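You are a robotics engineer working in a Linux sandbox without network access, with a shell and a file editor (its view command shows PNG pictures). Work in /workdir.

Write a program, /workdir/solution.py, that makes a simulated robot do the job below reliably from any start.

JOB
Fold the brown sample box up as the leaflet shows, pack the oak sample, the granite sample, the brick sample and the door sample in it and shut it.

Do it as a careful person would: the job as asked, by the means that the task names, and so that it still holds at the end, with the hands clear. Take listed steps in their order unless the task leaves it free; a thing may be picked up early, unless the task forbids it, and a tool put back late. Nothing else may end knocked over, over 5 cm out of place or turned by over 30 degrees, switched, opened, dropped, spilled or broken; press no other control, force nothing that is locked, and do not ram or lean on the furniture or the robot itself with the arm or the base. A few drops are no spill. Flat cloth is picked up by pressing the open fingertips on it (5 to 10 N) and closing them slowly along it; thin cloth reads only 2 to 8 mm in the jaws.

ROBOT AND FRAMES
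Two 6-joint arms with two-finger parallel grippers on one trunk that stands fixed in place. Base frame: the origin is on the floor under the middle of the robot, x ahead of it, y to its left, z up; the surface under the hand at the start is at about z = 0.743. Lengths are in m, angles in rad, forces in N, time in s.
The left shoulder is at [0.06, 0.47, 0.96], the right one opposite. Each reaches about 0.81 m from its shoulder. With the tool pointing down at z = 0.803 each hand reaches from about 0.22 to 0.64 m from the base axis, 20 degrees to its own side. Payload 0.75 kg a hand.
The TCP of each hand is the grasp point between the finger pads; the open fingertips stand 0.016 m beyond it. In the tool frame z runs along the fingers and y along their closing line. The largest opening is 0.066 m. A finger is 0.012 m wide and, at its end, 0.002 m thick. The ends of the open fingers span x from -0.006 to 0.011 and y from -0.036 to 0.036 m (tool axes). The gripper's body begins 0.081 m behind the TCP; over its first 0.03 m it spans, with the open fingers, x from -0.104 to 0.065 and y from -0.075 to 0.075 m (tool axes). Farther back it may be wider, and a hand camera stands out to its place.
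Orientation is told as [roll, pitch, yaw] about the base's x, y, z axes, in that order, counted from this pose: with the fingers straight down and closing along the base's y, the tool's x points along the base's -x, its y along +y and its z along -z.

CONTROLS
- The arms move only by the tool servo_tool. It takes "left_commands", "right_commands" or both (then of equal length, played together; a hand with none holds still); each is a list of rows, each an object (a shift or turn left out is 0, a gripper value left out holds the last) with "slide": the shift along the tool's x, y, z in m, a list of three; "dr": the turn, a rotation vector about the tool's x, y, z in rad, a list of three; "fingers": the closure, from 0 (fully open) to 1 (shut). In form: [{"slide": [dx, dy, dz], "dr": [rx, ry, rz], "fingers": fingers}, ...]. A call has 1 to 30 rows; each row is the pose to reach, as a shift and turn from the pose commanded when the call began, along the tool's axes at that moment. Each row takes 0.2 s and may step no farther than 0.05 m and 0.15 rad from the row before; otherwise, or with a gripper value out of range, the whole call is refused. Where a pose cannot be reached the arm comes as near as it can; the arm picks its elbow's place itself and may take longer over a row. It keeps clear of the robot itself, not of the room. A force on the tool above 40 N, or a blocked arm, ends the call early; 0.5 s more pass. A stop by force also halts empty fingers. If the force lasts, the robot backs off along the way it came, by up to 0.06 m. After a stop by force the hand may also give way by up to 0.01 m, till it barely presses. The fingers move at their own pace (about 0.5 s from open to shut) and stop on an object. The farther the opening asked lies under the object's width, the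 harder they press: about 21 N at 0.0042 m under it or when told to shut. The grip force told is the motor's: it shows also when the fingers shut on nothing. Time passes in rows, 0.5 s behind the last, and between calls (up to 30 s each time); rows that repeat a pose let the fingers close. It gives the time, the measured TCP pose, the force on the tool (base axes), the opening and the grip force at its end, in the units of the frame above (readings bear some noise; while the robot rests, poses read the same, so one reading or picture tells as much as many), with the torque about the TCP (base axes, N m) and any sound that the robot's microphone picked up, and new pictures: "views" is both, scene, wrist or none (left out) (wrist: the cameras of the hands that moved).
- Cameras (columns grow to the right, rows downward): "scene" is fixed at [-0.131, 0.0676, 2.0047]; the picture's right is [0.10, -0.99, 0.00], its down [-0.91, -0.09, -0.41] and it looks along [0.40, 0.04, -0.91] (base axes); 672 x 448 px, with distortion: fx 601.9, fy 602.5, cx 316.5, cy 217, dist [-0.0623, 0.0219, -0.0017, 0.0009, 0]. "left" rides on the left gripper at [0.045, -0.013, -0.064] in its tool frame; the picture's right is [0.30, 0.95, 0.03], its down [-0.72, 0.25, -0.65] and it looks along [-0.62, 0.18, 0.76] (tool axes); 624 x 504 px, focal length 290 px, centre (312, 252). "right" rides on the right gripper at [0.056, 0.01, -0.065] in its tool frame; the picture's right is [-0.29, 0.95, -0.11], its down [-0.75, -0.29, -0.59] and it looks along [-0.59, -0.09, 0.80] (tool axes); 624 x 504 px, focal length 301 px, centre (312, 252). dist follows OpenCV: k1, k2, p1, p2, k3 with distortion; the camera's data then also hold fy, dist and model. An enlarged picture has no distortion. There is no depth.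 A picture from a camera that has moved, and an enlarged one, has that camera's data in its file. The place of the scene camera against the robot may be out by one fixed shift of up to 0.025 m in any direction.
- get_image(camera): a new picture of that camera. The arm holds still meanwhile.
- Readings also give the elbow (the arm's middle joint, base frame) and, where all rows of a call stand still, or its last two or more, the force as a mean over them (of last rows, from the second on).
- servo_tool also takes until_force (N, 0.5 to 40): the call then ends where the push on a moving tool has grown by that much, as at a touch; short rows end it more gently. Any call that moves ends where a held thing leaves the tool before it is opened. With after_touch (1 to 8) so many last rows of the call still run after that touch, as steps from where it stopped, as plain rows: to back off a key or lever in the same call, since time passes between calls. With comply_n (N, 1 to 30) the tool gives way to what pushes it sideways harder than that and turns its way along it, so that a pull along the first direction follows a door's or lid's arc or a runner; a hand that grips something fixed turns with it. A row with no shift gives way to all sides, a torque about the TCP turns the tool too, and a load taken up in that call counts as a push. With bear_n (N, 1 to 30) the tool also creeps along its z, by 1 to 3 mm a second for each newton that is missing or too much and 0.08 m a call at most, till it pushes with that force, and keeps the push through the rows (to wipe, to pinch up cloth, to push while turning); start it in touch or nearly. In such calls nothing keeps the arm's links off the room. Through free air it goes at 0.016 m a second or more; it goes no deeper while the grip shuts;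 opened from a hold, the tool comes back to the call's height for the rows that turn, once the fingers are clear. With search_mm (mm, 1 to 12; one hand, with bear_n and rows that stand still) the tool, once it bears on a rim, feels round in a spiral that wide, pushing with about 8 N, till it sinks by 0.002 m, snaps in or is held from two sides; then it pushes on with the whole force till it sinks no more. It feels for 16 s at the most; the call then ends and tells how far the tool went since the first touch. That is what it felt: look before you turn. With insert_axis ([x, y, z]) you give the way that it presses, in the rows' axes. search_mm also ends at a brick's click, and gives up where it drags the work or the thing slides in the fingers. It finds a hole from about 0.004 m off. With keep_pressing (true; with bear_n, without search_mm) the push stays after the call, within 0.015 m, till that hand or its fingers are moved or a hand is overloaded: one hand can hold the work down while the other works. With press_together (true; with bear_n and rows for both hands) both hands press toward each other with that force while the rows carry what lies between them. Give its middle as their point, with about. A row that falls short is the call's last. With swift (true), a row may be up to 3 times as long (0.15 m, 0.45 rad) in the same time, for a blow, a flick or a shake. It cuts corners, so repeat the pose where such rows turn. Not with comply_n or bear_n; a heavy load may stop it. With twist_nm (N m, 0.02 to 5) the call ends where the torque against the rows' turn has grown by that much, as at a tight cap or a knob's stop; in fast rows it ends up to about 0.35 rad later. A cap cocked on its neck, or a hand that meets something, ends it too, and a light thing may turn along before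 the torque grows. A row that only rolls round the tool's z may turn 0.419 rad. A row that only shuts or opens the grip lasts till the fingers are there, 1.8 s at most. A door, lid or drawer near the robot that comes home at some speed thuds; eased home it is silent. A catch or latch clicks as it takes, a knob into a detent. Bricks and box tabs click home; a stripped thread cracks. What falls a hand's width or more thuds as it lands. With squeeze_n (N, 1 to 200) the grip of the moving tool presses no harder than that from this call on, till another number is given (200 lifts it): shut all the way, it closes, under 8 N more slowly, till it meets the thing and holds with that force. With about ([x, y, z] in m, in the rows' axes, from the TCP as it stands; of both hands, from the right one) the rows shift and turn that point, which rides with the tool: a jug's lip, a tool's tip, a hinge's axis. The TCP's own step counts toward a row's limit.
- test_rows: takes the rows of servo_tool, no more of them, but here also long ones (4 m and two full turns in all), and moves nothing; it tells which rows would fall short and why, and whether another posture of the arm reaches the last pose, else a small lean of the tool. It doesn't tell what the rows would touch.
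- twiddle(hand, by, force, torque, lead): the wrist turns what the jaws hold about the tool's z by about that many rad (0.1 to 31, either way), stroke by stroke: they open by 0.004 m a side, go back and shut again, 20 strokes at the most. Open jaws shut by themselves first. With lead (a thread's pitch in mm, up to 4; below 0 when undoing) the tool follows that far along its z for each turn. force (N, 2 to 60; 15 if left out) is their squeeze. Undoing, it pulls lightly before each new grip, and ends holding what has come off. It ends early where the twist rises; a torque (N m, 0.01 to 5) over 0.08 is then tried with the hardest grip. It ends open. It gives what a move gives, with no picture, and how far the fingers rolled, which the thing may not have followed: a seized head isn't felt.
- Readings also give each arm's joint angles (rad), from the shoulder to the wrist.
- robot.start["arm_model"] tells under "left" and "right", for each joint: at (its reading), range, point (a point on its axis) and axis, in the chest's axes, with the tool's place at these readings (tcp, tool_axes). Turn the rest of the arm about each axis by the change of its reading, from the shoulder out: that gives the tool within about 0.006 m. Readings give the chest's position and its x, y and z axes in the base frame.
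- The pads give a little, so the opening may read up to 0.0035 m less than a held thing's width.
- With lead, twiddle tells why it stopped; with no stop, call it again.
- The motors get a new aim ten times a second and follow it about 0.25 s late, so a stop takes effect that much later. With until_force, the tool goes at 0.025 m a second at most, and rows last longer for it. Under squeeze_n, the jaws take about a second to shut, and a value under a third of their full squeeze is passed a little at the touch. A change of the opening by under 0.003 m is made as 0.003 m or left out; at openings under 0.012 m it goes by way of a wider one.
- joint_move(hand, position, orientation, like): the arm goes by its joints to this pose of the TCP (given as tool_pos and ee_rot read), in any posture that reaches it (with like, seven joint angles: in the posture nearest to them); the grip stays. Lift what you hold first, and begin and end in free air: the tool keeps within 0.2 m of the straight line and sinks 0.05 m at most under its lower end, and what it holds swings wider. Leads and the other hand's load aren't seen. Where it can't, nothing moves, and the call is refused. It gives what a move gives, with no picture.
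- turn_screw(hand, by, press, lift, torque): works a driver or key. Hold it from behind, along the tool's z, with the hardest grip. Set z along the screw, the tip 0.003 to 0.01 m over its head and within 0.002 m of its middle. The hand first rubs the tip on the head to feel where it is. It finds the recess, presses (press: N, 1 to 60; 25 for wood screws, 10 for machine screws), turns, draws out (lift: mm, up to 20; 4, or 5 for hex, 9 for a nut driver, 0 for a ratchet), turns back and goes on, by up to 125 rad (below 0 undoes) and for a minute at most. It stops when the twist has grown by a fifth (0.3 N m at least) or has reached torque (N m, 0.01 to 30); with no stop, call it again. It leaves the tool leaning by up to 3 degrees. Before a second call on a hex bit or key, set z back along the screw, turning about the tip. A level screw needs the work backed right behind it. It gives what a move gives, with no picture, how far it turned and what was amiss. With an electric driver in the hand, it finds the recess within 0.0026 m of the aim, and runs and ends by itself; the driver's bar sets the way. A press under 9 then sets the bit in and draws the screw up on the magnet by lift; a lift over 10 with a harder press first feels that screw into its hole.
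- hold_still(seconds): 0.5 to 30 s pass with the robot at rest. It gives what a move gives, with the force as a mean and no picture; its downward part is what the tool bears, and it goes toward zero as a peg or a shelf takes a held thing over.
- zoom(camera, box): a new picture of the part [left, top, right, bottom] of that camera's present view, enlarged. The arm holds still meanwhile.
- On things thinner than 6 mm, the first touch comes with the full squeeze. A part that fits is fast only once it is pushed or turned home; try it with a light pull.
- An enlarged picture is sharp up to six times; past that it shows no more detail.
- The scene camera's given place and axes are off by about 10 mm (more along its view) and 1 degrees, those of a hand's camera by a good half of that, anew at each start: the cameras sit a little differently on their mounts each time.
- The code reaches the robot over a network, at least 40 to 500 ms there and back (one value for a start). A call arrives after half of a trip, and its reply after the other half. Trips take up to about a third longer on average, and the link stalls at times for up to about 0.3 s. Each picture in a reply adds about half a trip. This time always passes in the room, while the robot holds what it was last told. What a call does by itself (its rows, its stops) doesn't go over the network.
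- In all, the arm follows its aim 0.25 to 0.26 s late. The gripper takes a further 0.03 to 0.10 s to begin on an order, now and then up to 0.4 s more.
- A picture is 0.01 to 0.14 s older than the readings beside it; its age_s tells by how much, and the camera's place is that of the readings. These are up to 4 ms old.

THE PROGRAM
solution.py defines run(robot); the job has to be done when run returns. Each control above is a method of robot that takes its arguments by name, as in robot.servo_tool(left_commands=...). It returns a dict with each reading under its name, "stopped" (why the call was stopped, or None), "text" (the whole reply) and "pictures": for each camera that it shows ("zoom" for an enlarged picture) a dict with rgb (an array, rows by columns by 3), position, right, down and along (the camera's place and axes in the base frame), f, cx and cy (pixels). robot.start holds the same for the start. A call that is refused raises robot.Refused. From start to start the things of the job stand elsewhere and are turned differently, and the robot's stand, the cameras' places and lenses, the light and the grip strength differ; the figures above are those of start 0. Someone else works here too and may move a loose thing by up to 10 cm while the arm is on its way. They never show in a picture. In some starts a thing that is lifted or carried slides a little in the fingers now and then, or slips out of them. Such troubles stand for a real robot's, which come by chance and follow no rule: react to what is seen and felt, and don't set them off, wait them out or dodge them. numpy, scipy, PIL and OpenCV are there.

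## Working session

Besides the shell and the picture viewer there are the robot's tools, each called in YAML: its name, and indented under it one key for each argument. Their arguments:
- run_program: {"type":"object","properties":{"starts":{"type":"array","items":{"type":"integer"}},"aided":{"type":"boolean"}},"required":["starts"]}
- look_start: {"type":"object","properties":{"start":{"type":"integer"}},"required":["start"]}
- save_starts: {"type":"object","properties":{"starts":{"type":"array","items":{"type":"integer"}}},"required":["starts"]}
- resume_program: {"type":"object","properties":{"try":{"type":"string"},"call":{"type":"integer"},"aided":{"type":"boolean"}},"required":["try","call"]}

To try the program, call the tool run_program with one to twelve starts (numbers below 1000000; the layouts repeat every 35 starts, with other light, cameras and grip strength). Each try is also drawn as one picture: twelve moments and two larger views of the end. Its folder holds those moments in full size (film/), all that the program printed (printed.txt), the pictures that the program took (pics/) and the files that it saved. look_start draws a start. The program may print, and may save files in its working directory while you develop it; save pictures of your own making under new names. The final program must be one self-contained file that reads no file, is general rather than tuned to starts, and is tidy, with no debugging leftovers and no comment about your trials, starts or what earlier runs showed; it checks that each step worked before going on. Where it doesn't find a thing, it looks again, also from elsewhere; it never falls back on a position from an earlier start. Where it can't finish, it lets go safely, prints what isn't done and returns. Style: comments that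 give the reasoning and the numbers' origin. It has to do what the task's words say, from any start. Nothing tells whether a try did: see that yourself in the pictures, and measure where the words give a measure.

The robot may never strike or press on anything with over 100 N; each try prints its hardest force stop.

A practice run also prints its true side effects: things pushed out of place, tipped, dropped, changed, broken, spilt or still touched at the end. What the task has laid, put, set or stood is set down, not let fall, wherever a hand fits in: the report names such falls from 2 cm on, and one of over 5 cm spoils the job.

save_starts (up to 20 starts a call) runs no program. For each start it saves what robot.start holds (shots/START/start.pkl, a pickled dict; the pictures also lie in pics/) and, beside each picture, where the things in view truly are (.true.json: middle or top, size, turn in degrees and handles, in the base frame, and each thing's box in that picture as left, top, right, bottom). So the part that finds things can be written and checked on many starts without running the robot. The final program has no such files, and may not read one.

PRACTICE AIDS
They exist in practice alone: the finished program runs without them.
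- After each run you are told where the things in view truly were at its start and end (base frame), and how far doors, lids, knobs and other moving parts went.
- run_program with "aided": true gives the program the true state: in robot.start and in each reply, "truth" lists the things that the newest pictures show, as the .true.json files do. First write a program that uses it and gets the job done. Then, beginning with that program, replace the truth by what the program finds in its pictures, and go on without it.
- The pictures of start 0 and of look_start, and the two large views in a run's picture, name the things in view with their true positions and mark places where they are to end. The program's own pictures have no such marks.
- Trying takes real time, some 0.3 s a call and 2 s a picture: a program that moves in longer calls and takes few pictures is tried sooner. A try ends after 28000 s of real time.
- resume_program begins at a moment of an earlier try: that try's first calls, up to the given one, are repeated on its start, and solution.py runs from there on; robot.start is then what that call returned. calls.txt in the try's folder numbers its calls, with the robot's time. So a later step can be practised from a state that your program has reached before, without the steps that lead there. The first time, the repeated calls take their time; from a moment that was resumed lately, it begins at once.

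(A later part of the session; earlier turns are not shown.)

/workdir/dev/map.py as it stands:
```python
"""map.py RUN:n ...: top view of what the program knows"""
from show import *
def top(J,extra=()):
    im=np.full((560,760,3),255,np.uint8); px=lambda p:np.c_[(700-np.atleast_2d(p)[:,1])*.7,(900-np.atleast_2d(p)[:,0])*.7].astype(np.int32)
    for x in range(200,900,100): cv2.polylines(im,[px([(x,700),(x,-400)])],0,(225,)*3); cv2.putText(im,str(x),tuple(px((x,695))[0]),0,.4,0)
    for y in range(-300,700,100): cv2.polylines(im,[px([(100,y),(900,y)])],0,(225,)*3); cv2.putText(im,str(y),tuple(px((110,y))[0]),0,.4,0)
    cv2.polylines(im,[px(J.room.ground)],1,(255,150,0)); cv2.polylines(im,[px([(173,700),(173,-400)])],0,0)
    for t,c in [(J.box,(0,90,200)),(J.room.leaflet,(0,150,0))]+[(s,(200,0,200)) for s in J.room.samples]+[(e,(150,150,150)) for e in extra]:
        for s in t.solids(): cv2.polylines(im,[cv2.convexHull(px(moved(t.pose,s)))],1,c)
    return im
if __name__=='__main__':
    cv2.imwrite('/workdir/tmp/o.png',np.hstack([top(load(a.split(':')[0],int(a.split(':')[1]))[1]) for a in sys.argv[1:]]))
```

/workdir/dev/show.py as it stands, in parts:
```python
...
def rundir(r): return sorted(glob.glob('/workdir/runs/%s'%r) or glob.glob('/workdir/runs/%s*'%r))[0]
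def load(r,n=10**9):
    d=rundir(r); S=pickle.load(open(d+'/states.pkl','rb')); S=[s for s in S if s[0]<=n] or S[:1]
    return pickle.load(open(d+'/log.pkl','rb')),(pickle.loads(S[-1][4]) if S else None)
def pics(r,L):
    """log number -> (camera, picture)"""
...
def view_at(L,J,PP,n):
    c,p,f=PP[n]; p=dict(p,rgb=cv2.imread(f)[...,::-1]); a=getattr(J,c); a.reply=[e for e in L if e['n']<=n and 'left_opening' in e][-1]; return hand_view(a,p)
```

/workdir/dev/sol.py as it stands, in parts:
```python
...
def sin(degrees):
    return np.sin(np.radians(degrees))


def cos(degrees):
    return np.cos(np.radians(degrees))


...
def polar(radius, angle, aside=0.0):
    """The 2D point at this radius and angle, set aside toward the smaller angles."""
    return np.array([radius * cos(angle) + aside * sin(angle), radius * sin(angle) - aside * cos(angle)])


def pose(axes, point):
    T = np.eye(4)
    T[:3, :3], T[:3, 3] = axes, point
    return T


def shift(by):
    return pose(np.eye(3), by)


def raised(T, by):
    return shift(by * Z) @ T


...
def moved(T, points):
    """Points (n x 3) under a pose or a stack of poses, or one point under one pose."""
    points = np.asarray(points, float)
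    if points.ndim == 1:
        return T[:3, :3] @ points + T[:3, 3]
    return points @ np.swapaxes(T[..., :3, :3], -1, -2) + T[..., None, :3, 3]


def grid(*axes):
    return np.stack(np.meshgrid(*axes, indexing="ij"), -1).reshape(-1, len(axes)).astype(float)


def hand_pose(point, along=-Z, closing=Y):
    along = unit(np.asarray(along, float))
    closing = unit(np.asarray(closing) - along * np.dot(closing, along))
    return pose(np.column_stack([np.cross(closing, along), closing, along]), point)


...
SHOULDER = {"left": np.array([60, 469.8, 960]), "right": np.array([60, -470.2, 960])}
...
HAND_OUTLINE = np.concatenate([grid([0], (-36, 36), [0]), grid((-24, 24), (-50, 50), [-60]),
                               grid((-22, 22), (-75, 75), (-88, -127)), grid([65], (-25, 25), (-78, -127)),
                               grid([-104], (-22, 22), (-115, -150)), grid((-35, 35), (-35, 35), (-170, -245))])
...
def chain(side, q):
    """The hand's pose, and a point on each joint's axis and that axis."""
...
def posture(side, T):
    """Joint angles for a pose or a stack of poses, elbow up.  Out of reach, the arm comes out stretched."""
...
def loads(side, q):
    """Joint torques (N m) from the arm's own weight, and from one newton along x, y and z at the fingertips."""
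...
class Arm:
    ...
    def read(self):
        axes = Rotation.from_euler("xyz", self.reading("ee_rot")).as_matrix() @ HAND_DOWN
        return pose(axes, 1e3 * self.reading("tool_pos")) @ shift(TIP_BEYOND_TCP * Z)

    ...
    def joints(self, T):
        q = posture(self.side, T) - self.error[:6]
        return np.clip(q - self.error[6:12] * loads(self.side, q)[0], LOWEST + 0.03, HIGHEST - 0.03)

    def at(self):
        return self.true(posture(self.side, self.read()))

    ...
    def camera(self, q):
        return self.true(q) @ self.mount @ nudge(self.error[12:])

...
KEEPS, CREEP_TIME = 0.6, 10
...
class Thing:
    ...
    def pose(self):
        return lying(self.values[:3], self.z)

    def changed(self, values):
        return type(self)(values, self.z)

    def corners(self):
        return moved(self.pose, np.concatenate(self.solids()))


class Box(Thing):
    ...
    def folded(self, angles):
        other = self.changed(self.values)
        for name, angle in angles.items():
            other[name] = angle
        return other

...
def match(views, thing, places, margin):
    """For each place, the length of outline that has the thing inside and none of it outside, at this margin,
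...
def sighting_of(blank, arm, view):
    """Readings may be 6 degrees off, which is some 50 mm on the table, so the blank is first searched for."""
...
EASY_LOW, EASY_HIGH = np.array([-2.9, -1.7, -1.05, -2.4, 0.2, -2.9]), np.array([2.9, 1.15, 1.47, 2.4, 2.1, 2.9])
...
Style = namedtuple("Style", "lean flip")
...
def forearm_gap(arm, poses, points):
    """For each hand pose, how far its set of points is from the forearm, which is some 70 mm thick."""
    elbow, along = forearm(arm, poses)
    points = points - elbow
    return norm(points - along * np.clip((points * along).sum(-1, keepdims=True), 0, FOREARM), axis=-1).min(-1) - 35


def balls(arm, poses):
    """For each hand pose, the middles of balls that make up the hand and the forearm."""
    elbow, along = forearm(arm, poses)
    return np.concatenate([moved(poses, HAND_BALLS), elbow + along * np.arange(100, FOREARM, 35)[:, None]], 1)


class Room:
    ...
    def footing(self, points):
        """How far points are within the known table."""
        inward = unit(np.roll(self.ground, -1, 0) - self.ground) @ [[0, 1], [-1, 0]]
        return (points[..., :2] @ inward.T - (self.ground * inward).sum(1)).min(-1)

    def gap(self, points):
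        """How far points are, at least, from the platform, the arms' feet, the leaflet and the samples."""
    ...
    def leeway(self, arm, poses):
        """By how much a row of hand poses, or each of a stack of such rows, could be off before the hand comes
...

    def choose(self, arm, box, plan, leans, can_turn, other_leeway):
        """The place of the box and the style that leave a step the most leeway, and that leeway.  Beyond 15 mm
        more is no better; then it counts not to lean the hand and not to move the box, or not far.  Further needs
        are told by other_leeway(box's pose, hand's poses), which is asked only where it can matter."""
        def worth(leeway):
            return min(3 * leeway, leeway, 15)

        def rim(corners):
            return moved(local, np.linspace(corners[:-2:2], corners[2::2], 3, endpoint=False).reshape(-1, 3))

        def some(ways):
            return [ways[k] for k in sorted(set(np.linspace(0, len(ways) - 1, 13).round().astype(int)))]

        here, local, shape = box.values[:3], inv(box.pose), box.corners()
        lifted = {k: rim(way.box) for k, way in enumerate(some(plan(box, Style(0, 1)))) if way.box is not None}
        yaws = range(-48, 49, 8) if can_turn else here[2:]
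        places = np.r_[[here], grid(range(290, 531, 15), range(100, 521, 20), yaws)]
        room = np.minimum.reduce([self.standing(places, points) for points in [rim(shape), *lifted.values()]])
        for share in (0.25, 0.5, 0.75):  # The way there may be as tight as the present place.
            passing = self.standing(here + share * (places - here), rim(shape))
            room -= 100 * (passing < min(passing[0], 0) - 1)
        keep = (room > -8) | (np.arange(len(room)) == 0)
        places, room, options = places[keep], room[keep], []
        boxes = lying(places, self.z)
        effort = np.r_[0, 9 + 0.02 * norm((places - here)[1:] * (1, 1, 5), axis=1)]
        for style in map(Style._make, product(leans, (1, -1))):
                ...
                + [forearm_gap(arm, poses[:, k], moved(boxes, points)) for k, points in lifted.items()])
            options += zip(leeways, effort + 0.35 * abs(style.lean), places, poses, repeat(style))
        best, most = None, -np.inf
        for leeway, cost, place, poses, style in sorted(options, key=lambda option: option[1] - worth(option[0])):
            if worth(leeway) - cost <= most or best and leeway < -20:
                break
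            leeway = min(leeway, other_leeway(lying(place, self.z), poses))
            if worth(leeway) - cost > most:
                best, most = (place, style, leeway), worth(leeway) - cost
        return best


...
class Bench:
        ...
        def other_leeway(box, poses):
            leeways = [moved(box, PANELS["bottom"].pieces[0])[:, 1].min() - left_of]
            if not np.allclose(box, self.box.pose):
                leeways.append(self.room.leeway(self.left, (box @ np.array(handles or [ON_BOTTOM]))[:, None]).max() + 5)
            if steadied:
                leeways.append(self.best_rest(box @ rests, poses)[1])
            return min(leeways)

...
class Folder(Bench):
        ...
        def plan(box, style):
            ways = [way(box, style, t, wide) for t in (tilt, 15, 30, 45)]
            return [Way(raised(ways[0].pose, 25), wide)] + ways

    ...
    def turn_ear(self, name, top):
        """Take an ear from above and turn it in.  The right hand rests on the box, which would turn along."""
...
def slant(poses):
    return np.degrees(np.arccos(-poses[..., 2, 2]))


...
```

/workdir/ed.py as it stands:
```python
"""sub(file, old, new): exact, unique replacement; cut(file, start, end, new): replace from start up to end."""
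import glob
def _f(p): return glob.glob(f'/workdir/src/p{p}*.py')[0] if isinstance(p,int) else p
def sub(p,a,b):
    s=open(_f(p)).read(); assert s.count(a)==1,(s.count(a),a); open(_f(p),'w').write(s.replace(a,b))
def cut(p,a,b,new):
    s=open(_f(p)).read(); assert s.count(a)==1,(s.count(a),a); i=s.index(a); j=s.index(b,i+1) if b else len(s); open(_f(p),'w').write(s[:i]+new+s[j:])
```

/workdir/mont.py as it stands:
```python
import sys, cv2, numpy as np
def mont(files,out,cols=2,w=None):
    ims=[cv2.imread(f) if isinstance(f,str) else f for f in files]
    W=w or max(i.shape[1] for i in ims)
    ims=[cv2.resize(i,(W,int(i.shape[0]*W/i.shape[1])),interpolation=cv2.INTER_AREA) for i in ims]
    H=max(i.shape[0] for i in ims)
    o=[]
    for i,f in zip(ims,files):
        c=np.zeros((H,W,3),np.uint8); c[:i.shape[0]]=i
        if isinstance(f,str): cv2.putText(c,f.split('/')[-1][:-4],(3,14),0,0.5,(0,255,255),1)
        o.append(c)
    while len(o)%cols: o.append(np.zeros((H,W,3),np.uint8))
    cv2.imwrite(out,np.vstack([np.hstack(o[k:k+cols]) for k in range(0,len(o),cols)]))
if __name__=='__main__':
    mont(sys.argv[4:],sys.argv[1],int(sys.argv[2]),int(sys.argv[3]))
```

View /workdir/tmp/o.png

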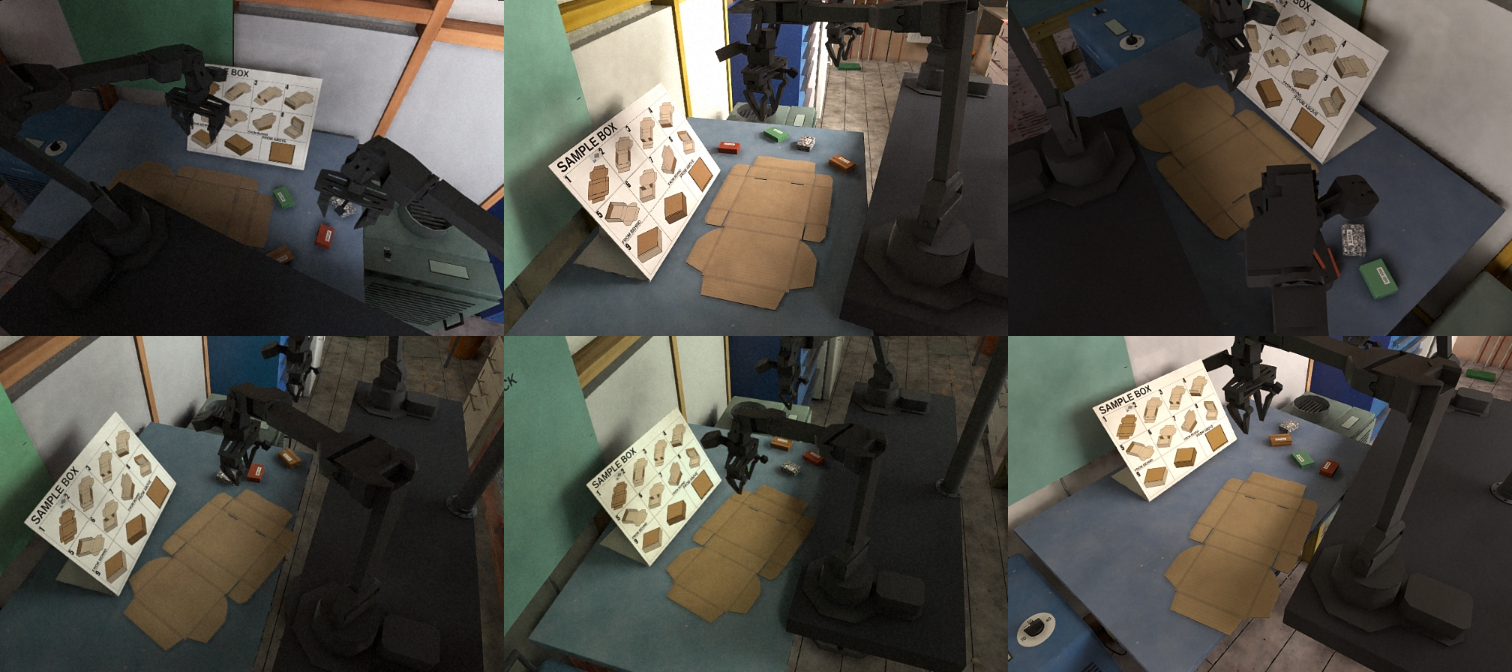

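```bash
cd /workdir && cat > dev/dry.py <<'E'
"""dry.py RUN[:drop distance]: plan all steps offline"""
from show import *
from multiprocessing import Pool
class Stop(Exception): pass
def dry(a):
    r,d=(a+':0').split(':')[:2]; S=pickle.load(open(rundir(r)+'/states.pkl','rb')); J=pickle.loads([s for s in S if s[3]>=2][0][4]); out=[]
    for k,v in dict(packed=[],carried=None).items(): J.__dict__.setdefault(k,v)
    J.room.__dict__.setdefault('tray',[])
    J.room.samples=[s for s in J.room.samples if norm(s.values[:2]-(400,200))>float(d)]; J.left.clicks=J.right.clicks=0
    ch=J.room.choose; last=[]
    def choose(*a): last[:]=ch(*a); return last
    J.room.choose=choose; J.look=lambda:None
    def slide(p): J.box.values[:3]=p
    J.slide_to=slide; J.hover=J.steady=lambda w:None; ap=J.approach
    def approach(*a,**k): ap(*a,**k); raise Stop
    J.approach=approach
    def do(m,*args,then={}):
        try: getattr(J,m)(*args)
        except (Stop,Setback): pass
        p='%d,%d'%tuple(last[0][:2]); out.append('%s%s %.0f'%(m[:4],'' if p==do.p else ' '+p,last[2])); do.p=p; J.box=J.box.folded(then)
    do.p=0
    def flap(n,a): do('pry_up',n,then={n:20}); do('bend',n,a/KEEPS,then={n:a})
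    for s in ('far','near'): flap(s+' side',88)
    for s in ('far','near'): do('turn_ear',s+' front ear',141,then={s+' front ear':85})
    do('tip_forward',then={'front wall':50}); J.box.values[:2]=moved(J.box.pose,-35*Y)[:2]
    do('roll_front',then={'front wall':90,'wall top':85,'inner wall':95}); J.left.clicks=2
    for s in ('far','near'): do('turn_ear',s+' back ear',148,then={s+' back ear':88})
    do('swing_tray',94,38,then={'bottom':38})
    for s in ('far','near'): flap(s+' wing',95)
    flap('tuck',65); do('swing_tray',0,then={'bottom':0,'back wall':35}); do('place_tray'); do('close_lid')
    return a+' '+'; '.join(out)
if __name__=='__main__':
    for o in Pool(8).map(dry,sys.argv[1:]): print(o)
E
OMP_NUM_THREADS=1 ./py dev/dry.py 075_start5 075_start5:100 075_start12 075_start12:160 075_start10; ls runs | grep -E "^0(6[5-9]|7)" | sed 's/.*start//' | sort -n | uniq -c | tr '\n' ' '; nproc
```

```text
075_start5 pry_ 290,420 17; bend 12; pry_ 380,420 1; bend 1; turn 305,420 -17; turn -17; tip_ 365,460 -8; roll 365,400 17; turn 350,320 10; turn 380,300 6; swin 350,320 20; pry_ 425,260 18; bend 16; pry_ 470,160 6; bend 6; pry_ 6; bend 6; swin 365,320 16; plac 16; clos 350,320 10
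075_start5:100 pry_ 290,380 18; bend 12; pry_ 395,280 11; bend 11; turn 365,300 15; turn 350,300 2; tip_ 350,340 -15; roll 320,360 15; turn 350,300 18; turn 380,240 20; swin 20; pry_ 9; bend 470,140 18; pry_ 455,120 16; bend 16; pry_ 19; bend 19; swin 440,180 17; plac 410,220 16; clos 395,280 21
075_start12 pry_ 350,340 15; bend 14; pry_ 395,380 15; bend 15; turn 365,320 9; turn -8; tip_ 365,400 -1; roll 350,360 19; turn 350,300 15; turn 410,260 17; swin 17; pry_ 410,180 16; bend 23; pry_ 455,140 15; bend 16; pry_ 20; bend 20; swin 425,240 16; plac 16; clos 365,280 15
075_start12:160 pry_ 350,340 15; bend 14; pry_ 410,340 16; bend 16; turn 350,320 13; turn 365,320 -8; tip_ 365,400 -1; roll 350,360 19; turn 350,300 15; turn 410,260 17; swin 17; pry_ 410,180 16; bend 23; pry_ 455,140 15; bend 16; pry_ 20; bend 20; swin 455,180 17; plac 440,220 16; clos 380,280 15
075_start10 pry_ 417,293 11; bend 12; pry_ 11; bend 20; turn 14; turn 395,260 0; tip_ 395,420 14; roll 399,385 32; turn 395,280 21; turn 425,260 24; swin 27; pry_ 16; bend 500,120 15; pry_ 515,120 20; bend 35; pry_ 29; bend 20; swin 470,180 19; plac 470,240 16; clos 380,260 20
      2 0       3 1       2 5       2 7       2 10       6 11       2 12       5 14       2 15       1 16       1 18 2
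```

```bash
cd /workdir && python3 - <<'E'
s=open('dev/dry.py').read()
s=s.replace("    def choose(*a): last[:]=ch(*a); return last\n","""    def choose(arm,box,plan,leans,can,other):
        last[:]=p,st,l=ch(arm,box,plan,leans,can,other); R=J.room; choose.why=''
        if l<WHY:
            b=box.changed(np.r_[p,box.values[3:]]); W=plan(b,st); W=[W[k] for k in sorted(set(np.linspace(0,len(W)-1,13).round().astype(int)))]; T=np.array([w.pose for w in W]); q=posture(arm.side,T)-arm.error[:6]; jl=150*np.minimum(q-EASY_LOW,EASY_HIGH-q)
            P=moved(T,HAND_OUTLINE); g=R.gap(P)-10; k=np.unravel_index(g.argmin(),g.shape); kj=np.unravel_index(jl.argmin(),jl.shape)
            choose.why=' (yaw%d %s j%d@%d=%.1f:%.0f hand@%d%s:%.0f stand:%.0f foot:%.0f lift:%.0f fore:%.0f other:%.0f)'%(p[2],tuple(st),kj[1],kj[0],q[kj],jl.min(),k[0],P[k].round(),g.min(),R.gap(b.corners()).min()-8,R.footing(moved(b.pose,PANELS['bottom'].pieces[0])).min()+10,min([R.gap(w.box).min()-8 for w in W if w.box is not None]+[99]),min([forearm_gap(arm,w.pose[None],w.box[None])[0] for w in W if w.box is not None]+[99]),other(b.pose,T))
        return last
""").replace("out.append('%s%s %.0f'%(m[:4],'' if p==do.p else ' '+p,last[2]))","out.append('%s%s %.0f'%(m[:4],'' if p==do.p and not choose.why else ' '+p,last[2])+choose.why if choose.why or not os.environ.get('Q') else '')").replace("class Stop","import os; WHY=3\nclass Stop").replace("'; '.join(out)","'; '.join(filter(None,out))")
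s=s.replace("then={n:a})\n","then={n:a,**{e:-9 for e in CREASES if PANELS[e].parent==n}})\n")
open('dev/dry.py','w').write(s)
E
Q=1 OMP_NUM_THREADS=1 ./py dev/dry.py 075_start5:100 075_start12 075_start10 075_start16 075_start18 075_start0 075_start1 075_start15
```

```text
075_start5:100 turn 350,300 2 (yaw8 (0, 1) j4@9=0.7:72 hand@1[231. 173. 780.]:11 stand:9 foot:102 lift:99 fore:99 other:2); tip_ 350,340 -15 (yaw8 (0, 1) j5@12=3.0:-12 hand@8[318.  29. 758.]:-8 stand:-0 foot:111 lift:-2 fore:-5 other:46)
075_start12 turn 365,320 -10 (yaw8 (0, 1) j4@9=0.6:58 hand@1[202. 212. 858.]:19 stand:9 foot:42 lift:99 fore:99 other:-10); tip_ 365,400 -1 (yaw8 (0, -1) j5@8=-2.9:5 hand@12[195. 375. 842.]:12 stand:-1 foot:55 lift:5 fore:1 other:inf)
075_start10 turn 395,260 0 (yaw8 (0, 1) j4@9=0.7:76 hand@2[291. 123. 782.]:14 stand:11 foot:47 lift:99 fore:99 other:2)
075_start16 turn 380,260 2 (yaw8 (0, 1) j4@9=0.7:75 hand@1[217. 152. 864.]:34 stand:4 foot:75 lift:99 fore:99 other:2)
075_start18 
075_start0 
075_start1 pry_ 470,300 -0 (yaw-17 (-8, 1) j1@1=1.1:1 hand@1[622. 252. 732.]:27 stand:30 foot:-0 lift:99 fore:99 other:inf); bend 470,300 -0 (yaw-17 (-16, 1) j1@3=1.1:6 hand@1[624. 251. 736.]:28 stand:34 foot:-0 lift:99 fore:99 other:inf); pry_ 530,300 -0 (yaw0 (0, 1) j1@4=1.0:20 hand@4[562. 278. 797.]:116 stand:2 foot:38 lift:99 fore:99 other:inf)
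075_start15 
```

```bash
cd /workdir && cat > tmp/e.py <<'E'
from ed import *
sub(6,"def choose(self, arm, box, plan, leans, can_turn, other_leeway):","def choose(self, arm, box, plan, leans, can_turn, other_leeway, fine=False):")
sub(6,"""        are told by other_leeway(box's pose, hand's poses), which is asked only where it can matter.\"\"\"""","""        are told by other_leeway(box's pose, hand's poses), which is asked only where it can matter.  Where room
        is short, the choice is made again among finer places.\"\"\"""")
sub(6,"""        yaws = range(-48, 49, 8) if can_turn else here[2:]
        places = np.r_[[here], grid(range(290, 531, 15), range(100, 521, 20), yaws)]
""","""        yaws = range(-48, 49, 4 if fine else 8) if can_turn else here[2:]
        places = np.r_[[here], grid(range(290, 531, 7 if fine else 15), range(100, 521, 14 if fine else 20), yaws)]
""")
sub(6,"""                best, most = (place, style, leeway), worth(leeway) - cost
        return best""","""                best, most = (place, style, leeway), worth(leeway) - cost
        return best if fine or best[2] > 3 else self.choose(arm, box, plan, leans, can_turn, other_leeway, True)""")
s=open('dev/dry.py').read().replace("def choose(arm,box,plan,leans,can,other):","def choose(arm,box,plan,leans,can,other,fine=False):").replace("ch(arm,box,plan,leans,can,other)","ch(arm,box,plan,leans,can,other,fine)"); open('dev/dry.py','w').write(s)
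E
PYTHONPATH=. python3 tmp/e.py; time Q=1 OMP_NUM_THREADS=1 ./py dev/dry.py 075_start5:100 075_start12 075_start10 075_start16
```

```text
075_start5:100 turn 353,296 2 (yaw8 (0, 1) j4@9=0.7:74 hand@1[234. 169. 780.]:10 stand:5 foot:104 lift:99 fore:99 other:3); tip_ 346,394 -7 (yaw8 (0, -1) j5@8=-2.8:10 hand@8[260. 130. 758.]:-7 stand:11 foot:118 lift:-6 fore:-6 other:38)
075_start12 turn 365,320 -10 (yaw8 (0, 1) j4@9=0.6:58 hand@1[202. 212. 858.]:19 stand:9 foot:42 lift:99 fore:99 other:-10); tip_ 360,408 1 (yaw8 (0, -1) j5@8=-2.9:3 hand@12[190. 383. 842.]:7 stand:1 foot:52 lift:8 fore:3 other:inf)
075_start10 turn 416,268 2 (yaw4 (0, 1) j4@9=0.7:76 hand@2[303. 139. 782.]:33 stand:11 foot:73 lift:99 fore:99 other:2)
075_start16 
real	5m16.355s
user	8m33.156s
sys	1m2.971s
```

```bash
cd /workdir && cat > tmp/e.py <<'E'
from ed import *
sub(6,"def choose(self, arm, box, plan, leans, can_turn, other_leeway, fine=False):","def choose(self, arm, box, plan, leans, can_turn, other_leeway):")
sub(6,"""  Where room
        is short, the choice is made again among finer places.\"\"\"""",'"""')
sub(6,"4 if fine else 8","8"); sub(6,"7 if fine else 15","15"); sub(6,"14 if fine else 20","20")
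sub(6," if fine or best[2] > 3 else self.choose(arm, box, plan, leans, can_turn, other_leeway, True)","")
s=open('dev/dry.py').read().replace(",fine=False","").replace(",fine)",")"); open('dev/dry.py','w').write(s)
E
PYTHONPATH=. python3 tmp/e.py; cat > tmp/t.py <<'E'
from show import *
S=pickle.load(open(rundir('075_start12')+'/states.pkl','rb')); J=pickle.loads([s for s in S if s[3]>=2][0][4])
J.box=J.box.folded({'far side':88,'near side':88,'far front ear':85,'near front ear':-9}); J.box.values[:3]=365,320,8
class Stop(Exception): pass
def ap(plan,*a,**k):
  for flip in (1,-1):
    T=np.array([w.pose for w in plan(J.box,Style(0,flip))]); print(flip,J.room.leeway(J.left,T),posture('left',T)[[0,30],5])
    out=[]
    for x,y,lean,tw,f in product((-55,0,55,80),(-182,-192),(30,43,47),(50,70,90,110),(1,-1)):
        R=J.box.pose@hand_pose((x,y,5),(*polar(sin(lean),tw),-cos(lean)),(*polar(f,tw+90),0)); P=np.array([raised(R,15)@shift(-90*Z),R]); q=posture('right',P)
        out.append((x,y,lean,tw,f,150*np.minimum(q-EASY_LOW,EASY_HIGH-q).min(),J.room.leeway(J.right,P),cdist(balls(J.right,R[None])[0],balls(J.left,T).reshape(-1,3)).min()-81))
    out=np.array(out); print(out[np.argsort(-out[:,5:].min(1))[:5]].round())
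  raise Stop
J.approach=ap
try: J.turn_ear('near front ear',141)
except Stop: pass
E
./py tmp/t.py; ./py dev/map.py 075_start12:150
```

```text
1 17.031420461745597 [ 0.6 -1.8]
[[   0. -192.   43.   70.   -1.   12.    1.    5.]
 [   0. -182.   43.   70.   -1.    8.    2.   -0.]
 [ -55. -192.   47.   90.   -1.   18.   -1.    1.]
 [   0. -182.   47.   70.   -1.   10.   -2.    5.]
 [   0. -192.   47.   70.   -1.   14.   -2.   10.]]
-1 -659.7905380266242 [-2.5  1.3]
[[ -55. -192.   47.   70.   -1.    3.    6.    5.]
 [ -55. -182.   47.   90.   -1.   14.    3.    2.]
 [ -55. -192.   43.   90.   -1.   18.    2.    4.]
 [   0. -182.   43.   70.   -1.    8.    2.   11.]
 [   0. -192.   43.   70.   -1.   12.    1.   19.]]
```

```bash
cd /workdir && ./lg 075_start18 800 'choose|fold_|leaflet|survey|steady|let_go|sample |find_s' | cut -c1-420 | head -4; cat > tmp/t.py <<'E'
from show import *
L,J=load('075_start18',820)
for e in L:
    if e['n'] in (823,824,846,847):
        J.right.reply=e; T=J.right.at(); P=moved(J.right.read(),HAND_OUTLINE)
        print(e['n'],T[:3,3],T[:3,2]*10,T[:3,1]*10,'read',J.right.read()[:3,3],e['right_opening'],e['right_ft_force'],J.room.gap(moved(T,HAND_OUTLINE))[2:].min().round(),J.room.gap(P)[2:].min().round(),P[2:][J.room.gap(P)[2:].argmin()])
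    if e['n'] in (824,): print(e['text'][:400])
print([ (o['centre'],o['yaw']) for e in L for o in e.get('truth') or [] if o['name']=='granite sample'][::8])
E
./py tmp/t.py
```

```text
== 075_start18
carry left [436 250 753]; @815 395 219 0 rbe=93/86 0.93 F17
pack 2; fetch right [ 228 -154 76] [ 3 0 10]; take right [ 228 -154 76] [ 3 0 10]; ! right hand out of reach, approached as far as the arm can: row 3 (row 3: the arm would meet the robot's body; short by 0.005 m and 0 rad); @824 SETBACK in take a pose was out of reach
@832 395 219 0 0.92 F4; pack 2; fetch right [ 229 -155 77] [ 3 0 10]; take right [ 229 -155 77] [ 3 0 10]; ! right hand out of reach, approached as far as the arm can: row 1 (row 1: the arm would meet the robot's body; short by 0.003 m and 0 rad); @847 SETBACK in take the fingers have not got hold of a sample
823 [ 233.1 -152.5  783.2] [-1.7  0.4 -9.9] [-9.6  2.3  1.7] read [ 226.7 -159.7  790.1] 0.0659 [-0.2, 1.3, -1.9] 17.0 21.0 [ 183.2 -173.4  857.9]
824 [ 232.1 -151.6  777.3] [-1.7  0.4 -9.8] [-9.6  2.3  1.8] read [ 225.8 -158.7  784.4] 0.0659 [-0.3, 0.2, 3.2] 16.0 15.0 [ 182.6 -173.   852.3]
t: 2120.5
left_tool_pos: [0.2683, 0.4274, 0.9885]
left_ee_rot: [-0.089, 0.091, 0.091]
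left_ft_force: [3.1, -1.0, 0.2]
left_torque: [0.06, -0.13, 0.0]
left_opening: 0.0659
left_grasp_force: 0.0
left_joint angles: [0.103, -0.412, 0.0, 2.225, 0.106, 1.403, 0.175]
left_elbow: [-0.005, 0.4771, 1.259]
right_tool_pos: [0.2286, -0.1596, 0.8001]
right_ee_rot: [0.185, -0.012, 1.314]
right_ft_force: [-0.3, 0
846 [ 232.4 -151.6  779.3] [-1.7  0.4 -9.8] [-9.6  2.2  1.8] read [ 226.1 -158.7  786.3] 0.0659 [1.5, 0.9, 1.6] 16.0 17.0 [ 183.1 -173.1  854.3]
847 [ 230.2 -151.6  777.8] [-1.7  0.4 -9.8] [-9.6  2.2  1.7] read [ 223.9 -158.7  784.8] 0.0 [0.3, 1.4, 0.8] 14.0 16.0 [ 180.8 -173.1  852.6]
[([0.219, -0.158, 0.752], -102.0), ([0.219, -0.158, 0.752], -102.0), ([0.219, -0.158, 0.752], -102.0), ([0.219, -0.158, 0.752], -102.0), ([0.219, -0.158, 0.752], -102.0), ([0.219, -0.158, 0.752], -102.0), ([0.219, -0.158, 0.752], -102.0), ([0.219, -0.158, 0.752], -102.0), ([0.219, -0.158, 0.752], -102.0), ([0.219, -0.158, 0.752], -102.0), ([0.219, -0.158, 0.752], -102.0), ([0.219, -0.158, 0.752], -102.0), ([0.219, -0.158, 0.752], -102.0), ([0.219, -0.158, 0.752], -102.0), ([0.219, -0.158, 0.752], -102.0), ([0.219, -0.158, 0.752], -102.0), ([0.219, -0.158, 0.752], -102.0), ([0.219, -0.158, 0.752], -102.0), ([0.219, -0.158, 0.752], -102.0), ([0.219, -0.158, 0.752], -102.0), ([0.219, -0.158, 0.752], -102.0), ([0.219, -0.158, 0.752], -102.0), ([0.219, -0.158, 0.752], -102.0), ([0.219, -0.158, 0.752], -102.0), ([0.219, -0.158, 0.752], -102.0), ([0.219, -0.158, 0.752], -102.0), ([0.219, -0.158, 0.752], -102.0), ([0.219, -0.158, 0.752], -102.0), ([0.219, -0.158, 0.752], -102.0), ([0.219, -0.158, 0.752], -102.0), ([0.219, -0.158, 0.752], -102.0), ([0.219, -0.158, 0.752], -102.0), ([0.219, -0.158, 0.752], -102.0), ([0.219, -0.158, 0.752], -102.0), ([0.219, -0.158, 0.752], -102.0), ([0.219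, -0.158, 0.752], -102.0), ([0.219, -0.158, 0.752], -102.0), ([0.219, -0.158, 0.752], -102.0), ([0.219, -0.158, 0.752], -102.0), ([0.219, -0.158, 0.752], -102.0), ([0.219, -0.158, 0.752], -102.0), ([0.219, -0.158, 0.752], -102.0), ([0.219, -0.158, 0.752], -102.0), ([0.219, -0.158, 0.752], -102.0), ([0.219, -0.158, 0.752], -102.0), ([0.219, -0.158, 0.752], -102.0), ([0.219, -0.158, 0.752], -102.0), ([0.219, -0.158, 0.752], -102.0), ([0.219, -0.158, 0.752], -102.0), ([0.219, -0.158, 0.752], -102.0), ([0.219, -0.158, 0.752], -102.0), ([0.219, -0.158, 0.752], -102.0), ([0.219, -0.158, 0.752], -102.0), ([0.219, -0.158, 0.752], -102.0), ([0.219, -0.158, 0.752], -102.0), ([0.219, -0.158, 0.752], -102.0), ([0.219, -0.158, 0.752], -102.0), ([0.219, -0.158, 0.752], -102.0), ([0.219, -0.158, 0.752], -102.0), ([0.219, -0.158, 0.752], -102.0), ([0.219, -0.158, 0.752], -102.0), ([0.219, -0.158, 0.752], -102.0), ([0.219, -0.158, 0.752], -102.0), ([0.219, -0.158, 0.752], -102.0), ([0.219, -0.158, 0.752], -102.0), ([0.219, -0.158, 0.752], -102.0), ([0.219, -0.158, 0.752], -102.0), ([0.219, -0.158, 0.752], -102.0), ([0.219, -0.158, 0.752], -102.0), ([0.219, -0.158, 0.752], -102.0), ([0.219, -0.158, 0.752], -102.0), ([0.219, -0.158, 0.752], -102.0), ([0.219, -0.158, 0.752], -102.0), ([0.219, -0.158, 0.752], -102.0), ([0.219, -0.158, 0.752], -102.0), ([0.219, -0.158, 0.752], -102.0), ([0.219, -0.158, 0.752], -102.0), ([0.219, -0.158, 0.752], -102.0), ([0.219, -0.158, 0.752], -102.0), ([0.219, -0.158, 0.752], -102.0), ([0.219, -0.158, 0.752], -102.0), ([0.219, -0.158, 0.752], -102.0), ([0.219, -0.158, 0.752], -102.0), ([0.219, -0.158, 0.752], -102.0), ([0.219, -0.158, 0.752], -102.0), ([0.219, -0.158, 0.752], -102.0), ([0.219, -0.158, 0.752], -102.0), ([0.219, -0.158, 0.752], -102.0), ([0.219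, -0.158, 0.752], -102.0), ([0.219, -0.158, 0.752], -102.0), ([0.219, -0.158, 0.752], -102.0), ([0.219, -0.158, 0.752], -102.0), ([0.219, -0.158, 0.752], -102.0), ([0.219, -0.158, 0.752], -102.0), ([0.219, -0.158, 0.752], -102.0), ([0.219, -0.158, 0.752], -102.0), ([0.219, -0.158, 0.752], -102.0), ([0.219, -0.158, 0.752], -102.0), ([0.219, -0.158, 0.752], -102.0), ([0.219, -0.158, 0.752], -102.0), ([0.219, -0.158, 0.752], -102.0), ([0.219, -0.158, 0.752], -102.0), ([0.219, -0.158, 0.752], -102.0), ([0.219, -0.158, 0.752], -102.0), ([0.219, -0.158, 0.752], -102.0), ([0.219, -0.158, 0.752], -102.0), ([0.219, -0.158, 0.752], -102.0), ([0.219, -0.158, 0.752], -102.0), ([0.219, -0.158, 0.752], -102.0), ([0.219, -0.158, 0.752], -102.0), ([0.219, -0.158, 0.752], -102.0), ([0.219, -0.158, 0.752], -102.0)]
```

```bash
cd /workdir && grep -h "out of reach" runs/0[67]*/log.txt | grep '!' | sed -E 's/.*can: //; s/[0-9]+\.[0-9]+|[0-9]+/N/g' | sort | uniq -c; cat > tmp/t.py <<'E'
from show import *
L,J=load('075_start18',820)
for e in L:
    if e['n'] in (846,824): print(e['st']['right'][4],e['t'],[l for l in e['text'].split('\n') if not re.match('(left|right)_|t:|chest',l)],e['stopped'])
for r in ('075_start0','075_start1','075_start5','075_start10','075_start12','075_start15','075_start16','075_start18'):
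    L,J=load(r,100); T=[o for e in L[:40] for o in e.get('truth') or [] if o['name']=='brown sample box'][0]; S=pickle.load(open(rundir(r)+'/states.pkl','rb')); J=pickle.loads(S[0][4])
    print(r,'gauge',J.box.values[:2]-np.array(T['centre'][:2])*1e3,*[moved(chain(a.side,a.joints(P))[0],-90*Z)-moved(P,-90*Z) for a,y in ((J.left,350),(J.left,150),(J.right,-150)) for P in [hand_pose((260,y,760))]])
E
./py tmp/t.py
```

```text
      1 row N (row N: joint N, N at its end (N is at the shoulder); short by N m and N rad)
      3 row N (row N: the arm can't take that pose from this posture; short by N m and N rad)
     15 row N (row N: the arm would meet the other arm; short by N m and N rad)
      6 row N (row N: the arm would meet the robot's body; short by N m and N rad)
6 2120.5 ["right hand out of reach, approached as far as the arm can: row 3 (row 3: the arm would meet the robot's body; short by 0.005 m and 0.0 rad)", "right joints allow a turn about the tool's z of: [3.491, -2.443]"] None
5 2186.4 ["right hand out of reach, approached as far as the arm can: row 1 (row 1: the arm would meet the robot's body; short by 0.003 m and 0.0 rad)", "right joints allow a turn about the tool's z of: [3.491, -2.443]"] None
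075_start0 gauge [ 3.9 -1.8] [-3.9  3.8 -2. ] [-0.9  5.1 -2.8] [-0.5 -0.8 -0.6]
075_start1 gauge [-3.9 -3.9] [ 2.6  3.3 -2.1] [ 6.   3.5 -2.2] [ 2.9  4.3 -0.4]
075_start5 gauge [ 5.4 -3.6] [-0.6  5.2 -1. ] [ 3.9  6.6 -1.7] [-2.5  2.  -0.9]
075_start10 gauge [-5.4  2.4] [ 3.7  0.1 -1.1] [ 4.4 -0.9 -1.5] [ 1.1 -1.1 -1.3]
075_start12 gauge [-6.8  4.2] [ 4.1 -7.6 -1.5] [-2.5 -9.5 -1.8] [ 2.8 -9.3 -6.6]
075_start15 gauge [6.2 0.3] [-4.3  4.4 -1.5] [-1.   6.6 -2.2] [ 0.2 -5.9 -1.1]
075_start16 gauge [-2.7  0.1] [ 0.5 -0.7 -0.4] [-0.1 -1.  -0.6] [ 2.  -2.   0.1]
075_start18 gauge [8.9 5.3] [-4.   4.6  0.6] [0.5 7.5 1.6] [-5.6 -8.6  7.1]
```

```bash
cd /workdir && cat > tmp/t.py <<'E'
from show import *
import sol
r='075_start18'; L,J=load(r,150); PP=pics(r,L); print(J.box.z,[ (n,c[0][0]) for n,c in sorted(PP.items()) if n<49])
for e in L:
    if e['n']<145 and e.get('left_opening',1)<.002 and e['left_tool_pos'][2]<.768: J.left.reply=e; print(e['n'],J.left.at()[:3,3],e['left_ft_force'][2],end='; ')
S=[]
for n in sorted(PP):
    if n<49 and PP[n][0]!='scene':
        s=sighting_of(J.box,getattr(J,PP[n][0]),view_at(L,J,PP,n))
        if s: S.append(s); E=inv(J.box.pose@s.eye)@s.arm.camera(s.q); print('\n',n,(s.weight@np.r_[E[:3,3],cv2.Rodrigues(E[:3,:3])[0][:,0]]).round(),end='')
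E
./py tmp/t.py; grep -c "no sighting" runs/075_start18/log.txt
```

```text
742.9698676465154 [(1, 's'), (8, 's'), (10, 'l'), (12, 'l'), (14, 'l'), (16, 'l'), (18, 'l'), (20, 'l'), (22, 'l'), (24, 'l'), (26, 'l'), (28, 'l'), (30, 'l'), (32, 'l'), (33, 's'), (37, 'r'), (39, 'r'), (41, 'r'), (43, 'r'), (46, 'r'), (48, 'r')]

 10 [ 2.  3.  0.  3. -2. -0.]
 12 [-1.  1. -1.  3. -1.  0.]
 14 [-1.  2.  2. -0.  2.  1.]
 16 [-1. -1.  2.  1. -1.  0.]
 18 [ 1. -0.  1.  2. -1. -0.]
 20 [ 0. -1. -1. -2. -1.  0.]
 22 [ 0. -0. -0.  2. -1.  0.]
 24 [-1.  0. -3.  1.  0.  0.]
 26 [ 0.  0.  1.  0.  1. -2.]
 28 [ 1.  0.  1. -0. -0. -1.]
 30 [ 1.  1. -1. -2. -1. -0.]
 37 [ 4. -2. -1. -1. -1. -1.]
 39 [-2.  2. 15. -1. 10. -0.]
 41 [ 1. -1.  1. -0. -2. -0.]
 46 [-1. -1. -0.  3. -0.  1.]
 48 [-1.  2. -2.  1.  0.  1.]6
```

```bash
cd /workdir && cat > dev/f.py <<'E'
"""f.py RUN: context of every force stop"""
from show import *
for d in sorted(glob.glob('/workdir/runs/%s*'%sys.argv[1])):
    r=d.split('/')[-1]; L,J=load(r); T=[l.split() for l in open(d+'/log.txt')]
    for k,e in enumerate(L):
        if e.get('stopped') and 'force' in e['stopped']:
            h='left' if 'left hand' in e['stopped'] else 'right'; a=getattr(J,h); a.reply=e; P=a.at()
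            st=[w for w in T if w[0].isdigit() and int(w[0])<e['n'] and w[2] in ('pry_up','bend','turn_ear','tip_forward','roll_front','swing_tray','close_lid','take','carry','draw_near','survey')][-1]
            print(r[9:],e['n'],' '.join(st[2:5]),h[0],re.findall(r'row \d+|\d+ N',e['stopped'])[:2],'of',e['st'][h][4],P[:3,3].round(),'d%.0f'%norm((P[:3,3]-SHOULDER[h])[:2]),'slant%.0f'%slant(P),'F',' '.join(','.join('%.0f'%f for f in x[h+'_ft_force']) for x in L[k-4:k+1] if h+'_ft_force' in x))
E
./py dev/f.py 075
```

```text
0 335 tip_forward l ['row 8', '40 N'] of 8 [295. 278. 762.] d303 slant47 F -3,2,4 -3,4,8 -3,8,17 -7,12,24 0,-1,4
1 466 roll_front l ['row 2', '40 N'] of 10 [480. 246. 740.] d476 slant8 F -0,0,18 -5,4,23 -10,6,26 -7,5,24 0,-1,0
10 207 bend near side l ['row 9', '40 N'] of 30 [306. 277. 751.] d313 slant1 F -0,1,1 -0,-0,-3 -0,1,-4 -0,1,-3 -1,1,2
10 218 bend near side l ['row 8', '40 N'] of 30 [308. 278. 748.] d314 slant0 F 1,-0,3 1,-1,2 -0,0,0
10 229 bend near side l ['row 8', '40 N'] of 30 [311. 273. 760.] d319 slant1 F 0,-1,2 0,-1,2 -2,1,16
10 352 tip_forward l ['row 2', '52 N'] of 2 [318. 294. 787.] d312 slant43 F -5,8,24 -5,8,26 3,1,7 1,-2,0 -1,-2,5
10 1030 close_lid l ['row 6', '40 N'] of 6 [446. 205. 822.] d468 slant10 F 3,-3,5 3,-4,3 3,-3,3 -1,-0,12 2,-2,7
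16 225 pry_up near side l ['row 1', '40 N'] of 1 [303. 189. 751.] d371 slant18 F -3,3,26 -5,4,28 -5,3,25 -8,7,30 0,-1,-0
16 398 tip_forward l ['row 2', '68 N'] of 2 [291. 272. 783.] d304 slant43 F -5,8,21 -5,9,21 2,1,7 2,-2,2 -1,-1,6
16 648 pry_up near wing l ['row 1', '44 N'] of 1 [270. 258. 740.] d298 slant1 F 0,-1,19 -1,-1,20 -0,-1,24 0,-1,23 0,3,9
16 678 pry_up near wing l ['row 1', '40 N'] of 1 [277. 264. 756.] d299 slant38 F -5,0,23 -6,0,24 -6,1,26 -7,-0,26 -0,1,7
5 151 bend far side l ['row 3', '58 N'] of 3 [269. 431. 744.] d213 slant1 F 2,-1,1 2,0,2 -5,1,26 3,1,3
5 163 bend far side l ['row 2', '56 N'] of 2 [270. 431. 744.] d214 slant1 F 0,1,1 0,0,2 -2,1,18 0,1,7
5 175 bend far side l ['row 2', '52 N'] of 2 [274. 433. 744.] d217 slant1 F 1,0,1 1,0,2 -3,2,22 2,0,1
```

```bash
cd /workdir && ./ll 075_start16 390 398 "front wall" fw,ls; ./lg 075_start16 385 | head -3 | cut -c1-250; ./lg 075_start10 150 | head -5 | cut -c1-250; ./ll 075_start10 203 207 "near side" ls;  ./lg 075_start16 100 | head -4 | cut -c1-250; ./ll 075_start16 120 125 "far side" rs
```

```text
390 6,31.1 6,31.1 a77 e-1,-0 F-4,-3,8 o1.9 g33 30 88 B-71 t30
391 29,25.7 29,25.7 a55 e-7,-5 F-11,-3,20 o1.9 g33 58 89 B-33 t58
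392 44,15.9 44,15.9 a46 e-13,-5 F-13,-5,24 o1.9 g33 81 89 B2 t81
393 45,14.2 45,14.2 a42 e-22,7 F-16,-7,36 o1.9 g34 84 90 B8 t84
394 45,14.2 45,14.2 a42 e-22,9 F-9,-4,21 o1.9 g33 85 90 B8 t85
396 53,26.8 53,26.8 a82 e-5,3 F-0,3,7 o1.9 g33 49 89 B-19 t45
397 33,38.8 33,38.9 a131 e0,-1 F3,2,2 o1.8 g33 45 89 B-35 t4
398 31,44.1 31,44.1 a133 e2,4 F1,-1,6 o1.8 g33 45 90 B-37 t6
== 075_start16
STOP force left 68; @398 SETBACK in bear force left 68
@406 377 352 9 fw=43/44 rs=83/84 ls=85/86 0.90 F40; roll_front; left!; left!; ! heard: click, click; @456 373 354 9 fw=90/90 wt=89/80 iw=99/100 rs=88/89 ls=88/89 rfe=85/90 lfe=85/90 0.92 F23
== 075_start10
@151 409 295 9 rs=87/87 rfe=-0/-11 rbe=-0/-11 0.98 F20
pry_up near side; slide_to [425 300 8]; in_place 0.78; @164 423 301 8 0.92 F7
left!; @197 430 300 8 ls=18/19 0.88 F31
bend near side 146; STOP force left 40; @207 SETBACK in bend force left 40
203 1,25.0 60,25.2 a90 e1,-1 F0,-1,1 o59.0 g0 19 B-102
204 2,25.1 61,25.3 a90 e1,-1 F0,0,-3 o59.0 g0 19 B-102
205 1,25.1 60,25.3 a90 e1,-1 F0,-1,-4 o59.0 g0 19 B-102
206 1,25.7 60,26.0 a90 e1,-1 F0,-1,-3 o59.0 g0 19 B-102
207 9,8.3 49,7.8 a89 e29,-33 F1,-1,2 o39.1 g0 25 B-106
== 075_start16
@118 346 252 21 rs=12/12 0.98 F30
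bend far side 146; @125 SETBACK in bend the fingers have not got hold of the card
@131 332 249 20 0.98 F7; bend far side 146; slide_to [365 260 20]; @141 366 254 20 0.97 F22
120 0,26.9 66,26.9 a90 e0,0 F1,-1,1 o65.8 g0 12 B-93
122 5,26.3 61,26.4 a90 e0,-0 F1,-1,1 o55.9 g0 12 B-93
123 14,43.7 14,43.7 a90 e14,-3 F5,-3,-2 o0.0 g24 13 B-108
124 0,46.5 0,46.5 a90 e0,-0 F3,-4,-2 o0.0 g23 13 B-108
125 0,46.5 0,46.5 a90 e0,-0 F5,-5,-2 o0.0 g24 13 B-108
```

```bash
cd /workdir && ./lg 075_start0 190 | head -4 | cut -c1-200; ./lg 075_start1 230 | head -4 | cut -c1-200; ./ll 075_start1 240 245 "near side" ls,rs; ./ll 075_start0 203 207 "near side" ls;  ./lg 075_start1 460 | head -4 | cut -c1-250
```

```text
== 075_start0
@199 397 223 24 ls=13/13 0.83 F33
bend near side 146; @207 SETBACK in bend the fingers have not got hold of the card
@216 434 237 24 rs=82/85 ls=18/19 0.79 F6; bend near side 146; @238 433 239 24 ls=86/86 lfe=0/-8 lbe=0/-8 0.69 F16
== 075_start1
@240 538 300 0 ls=17/17 0.87 F33
bend near side 146; slide_to [470 220 8]; in_place 0.71; @245 SETBACK in slide_to the fingers have not got hold of the card
@251 538 300 0 rs=83/81 0.87 F8; bend near side 146; slide_to [470 220 8]; in_place 0.63; @263 487 227 8 rs=88/87 0.91 F9
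241 -230,86.2 -164,85.7 a90 e-1,-1 F2,-1,1 o66.0 g0 17 86 B-99
243 -220,81.2 -174,81.0 a90 e-1,-6 F-2,1,0 o46.0 g0 17 86 B-99
244 -223,55.5 -177,55.0 a89 e1,-3 F4,-0,1 o46.0 g0 17 86 B-99
245 -201,53.5 -201,53.5 a89 e-1,-5 F-5,1,3 o0.0 g22 17 81 B-99
203 5,25.1 61,25.4 a90 e0,-1 F0,-1,1 o55.9 g0 13 B-94
204 7,44.4 16,44.4 a90 e11,-2 F-1,0,-3 o9.1 g21 41 B-118 t4
205 -4,47.1 5,47.0 a90 e0,1 F1,-3,0 o8.9 g21 41 B-127 t5
206 -4,47.0 5,47.0 a90 e0,1 F1,-3,1 o8.9 g21 41 B-127 t5
== 075_start1
! heard: click, click; STOP force left 40; @466 SETBACK in roll_front force left 40
@473 506 331 -15 fw=90/90 wt=64/79 iw=116/100 rs=88/89 ls=89/89 rfe=84/90 lfe=84/90 0.94 F28; turn_ear far back ear 148; slide_to [470 220 -16]; @484 468 222 -15 fw=87/90 ls=86/89 rfe=82/90 0.82 F9
@506 470 223 -15 rbe=91/88 0.96 F9; turn_ear near back ear 148; slide_to [500 160 -8]; @519 500 163 -8 ls=89/89 lfe=80/90 0.84 F9
```

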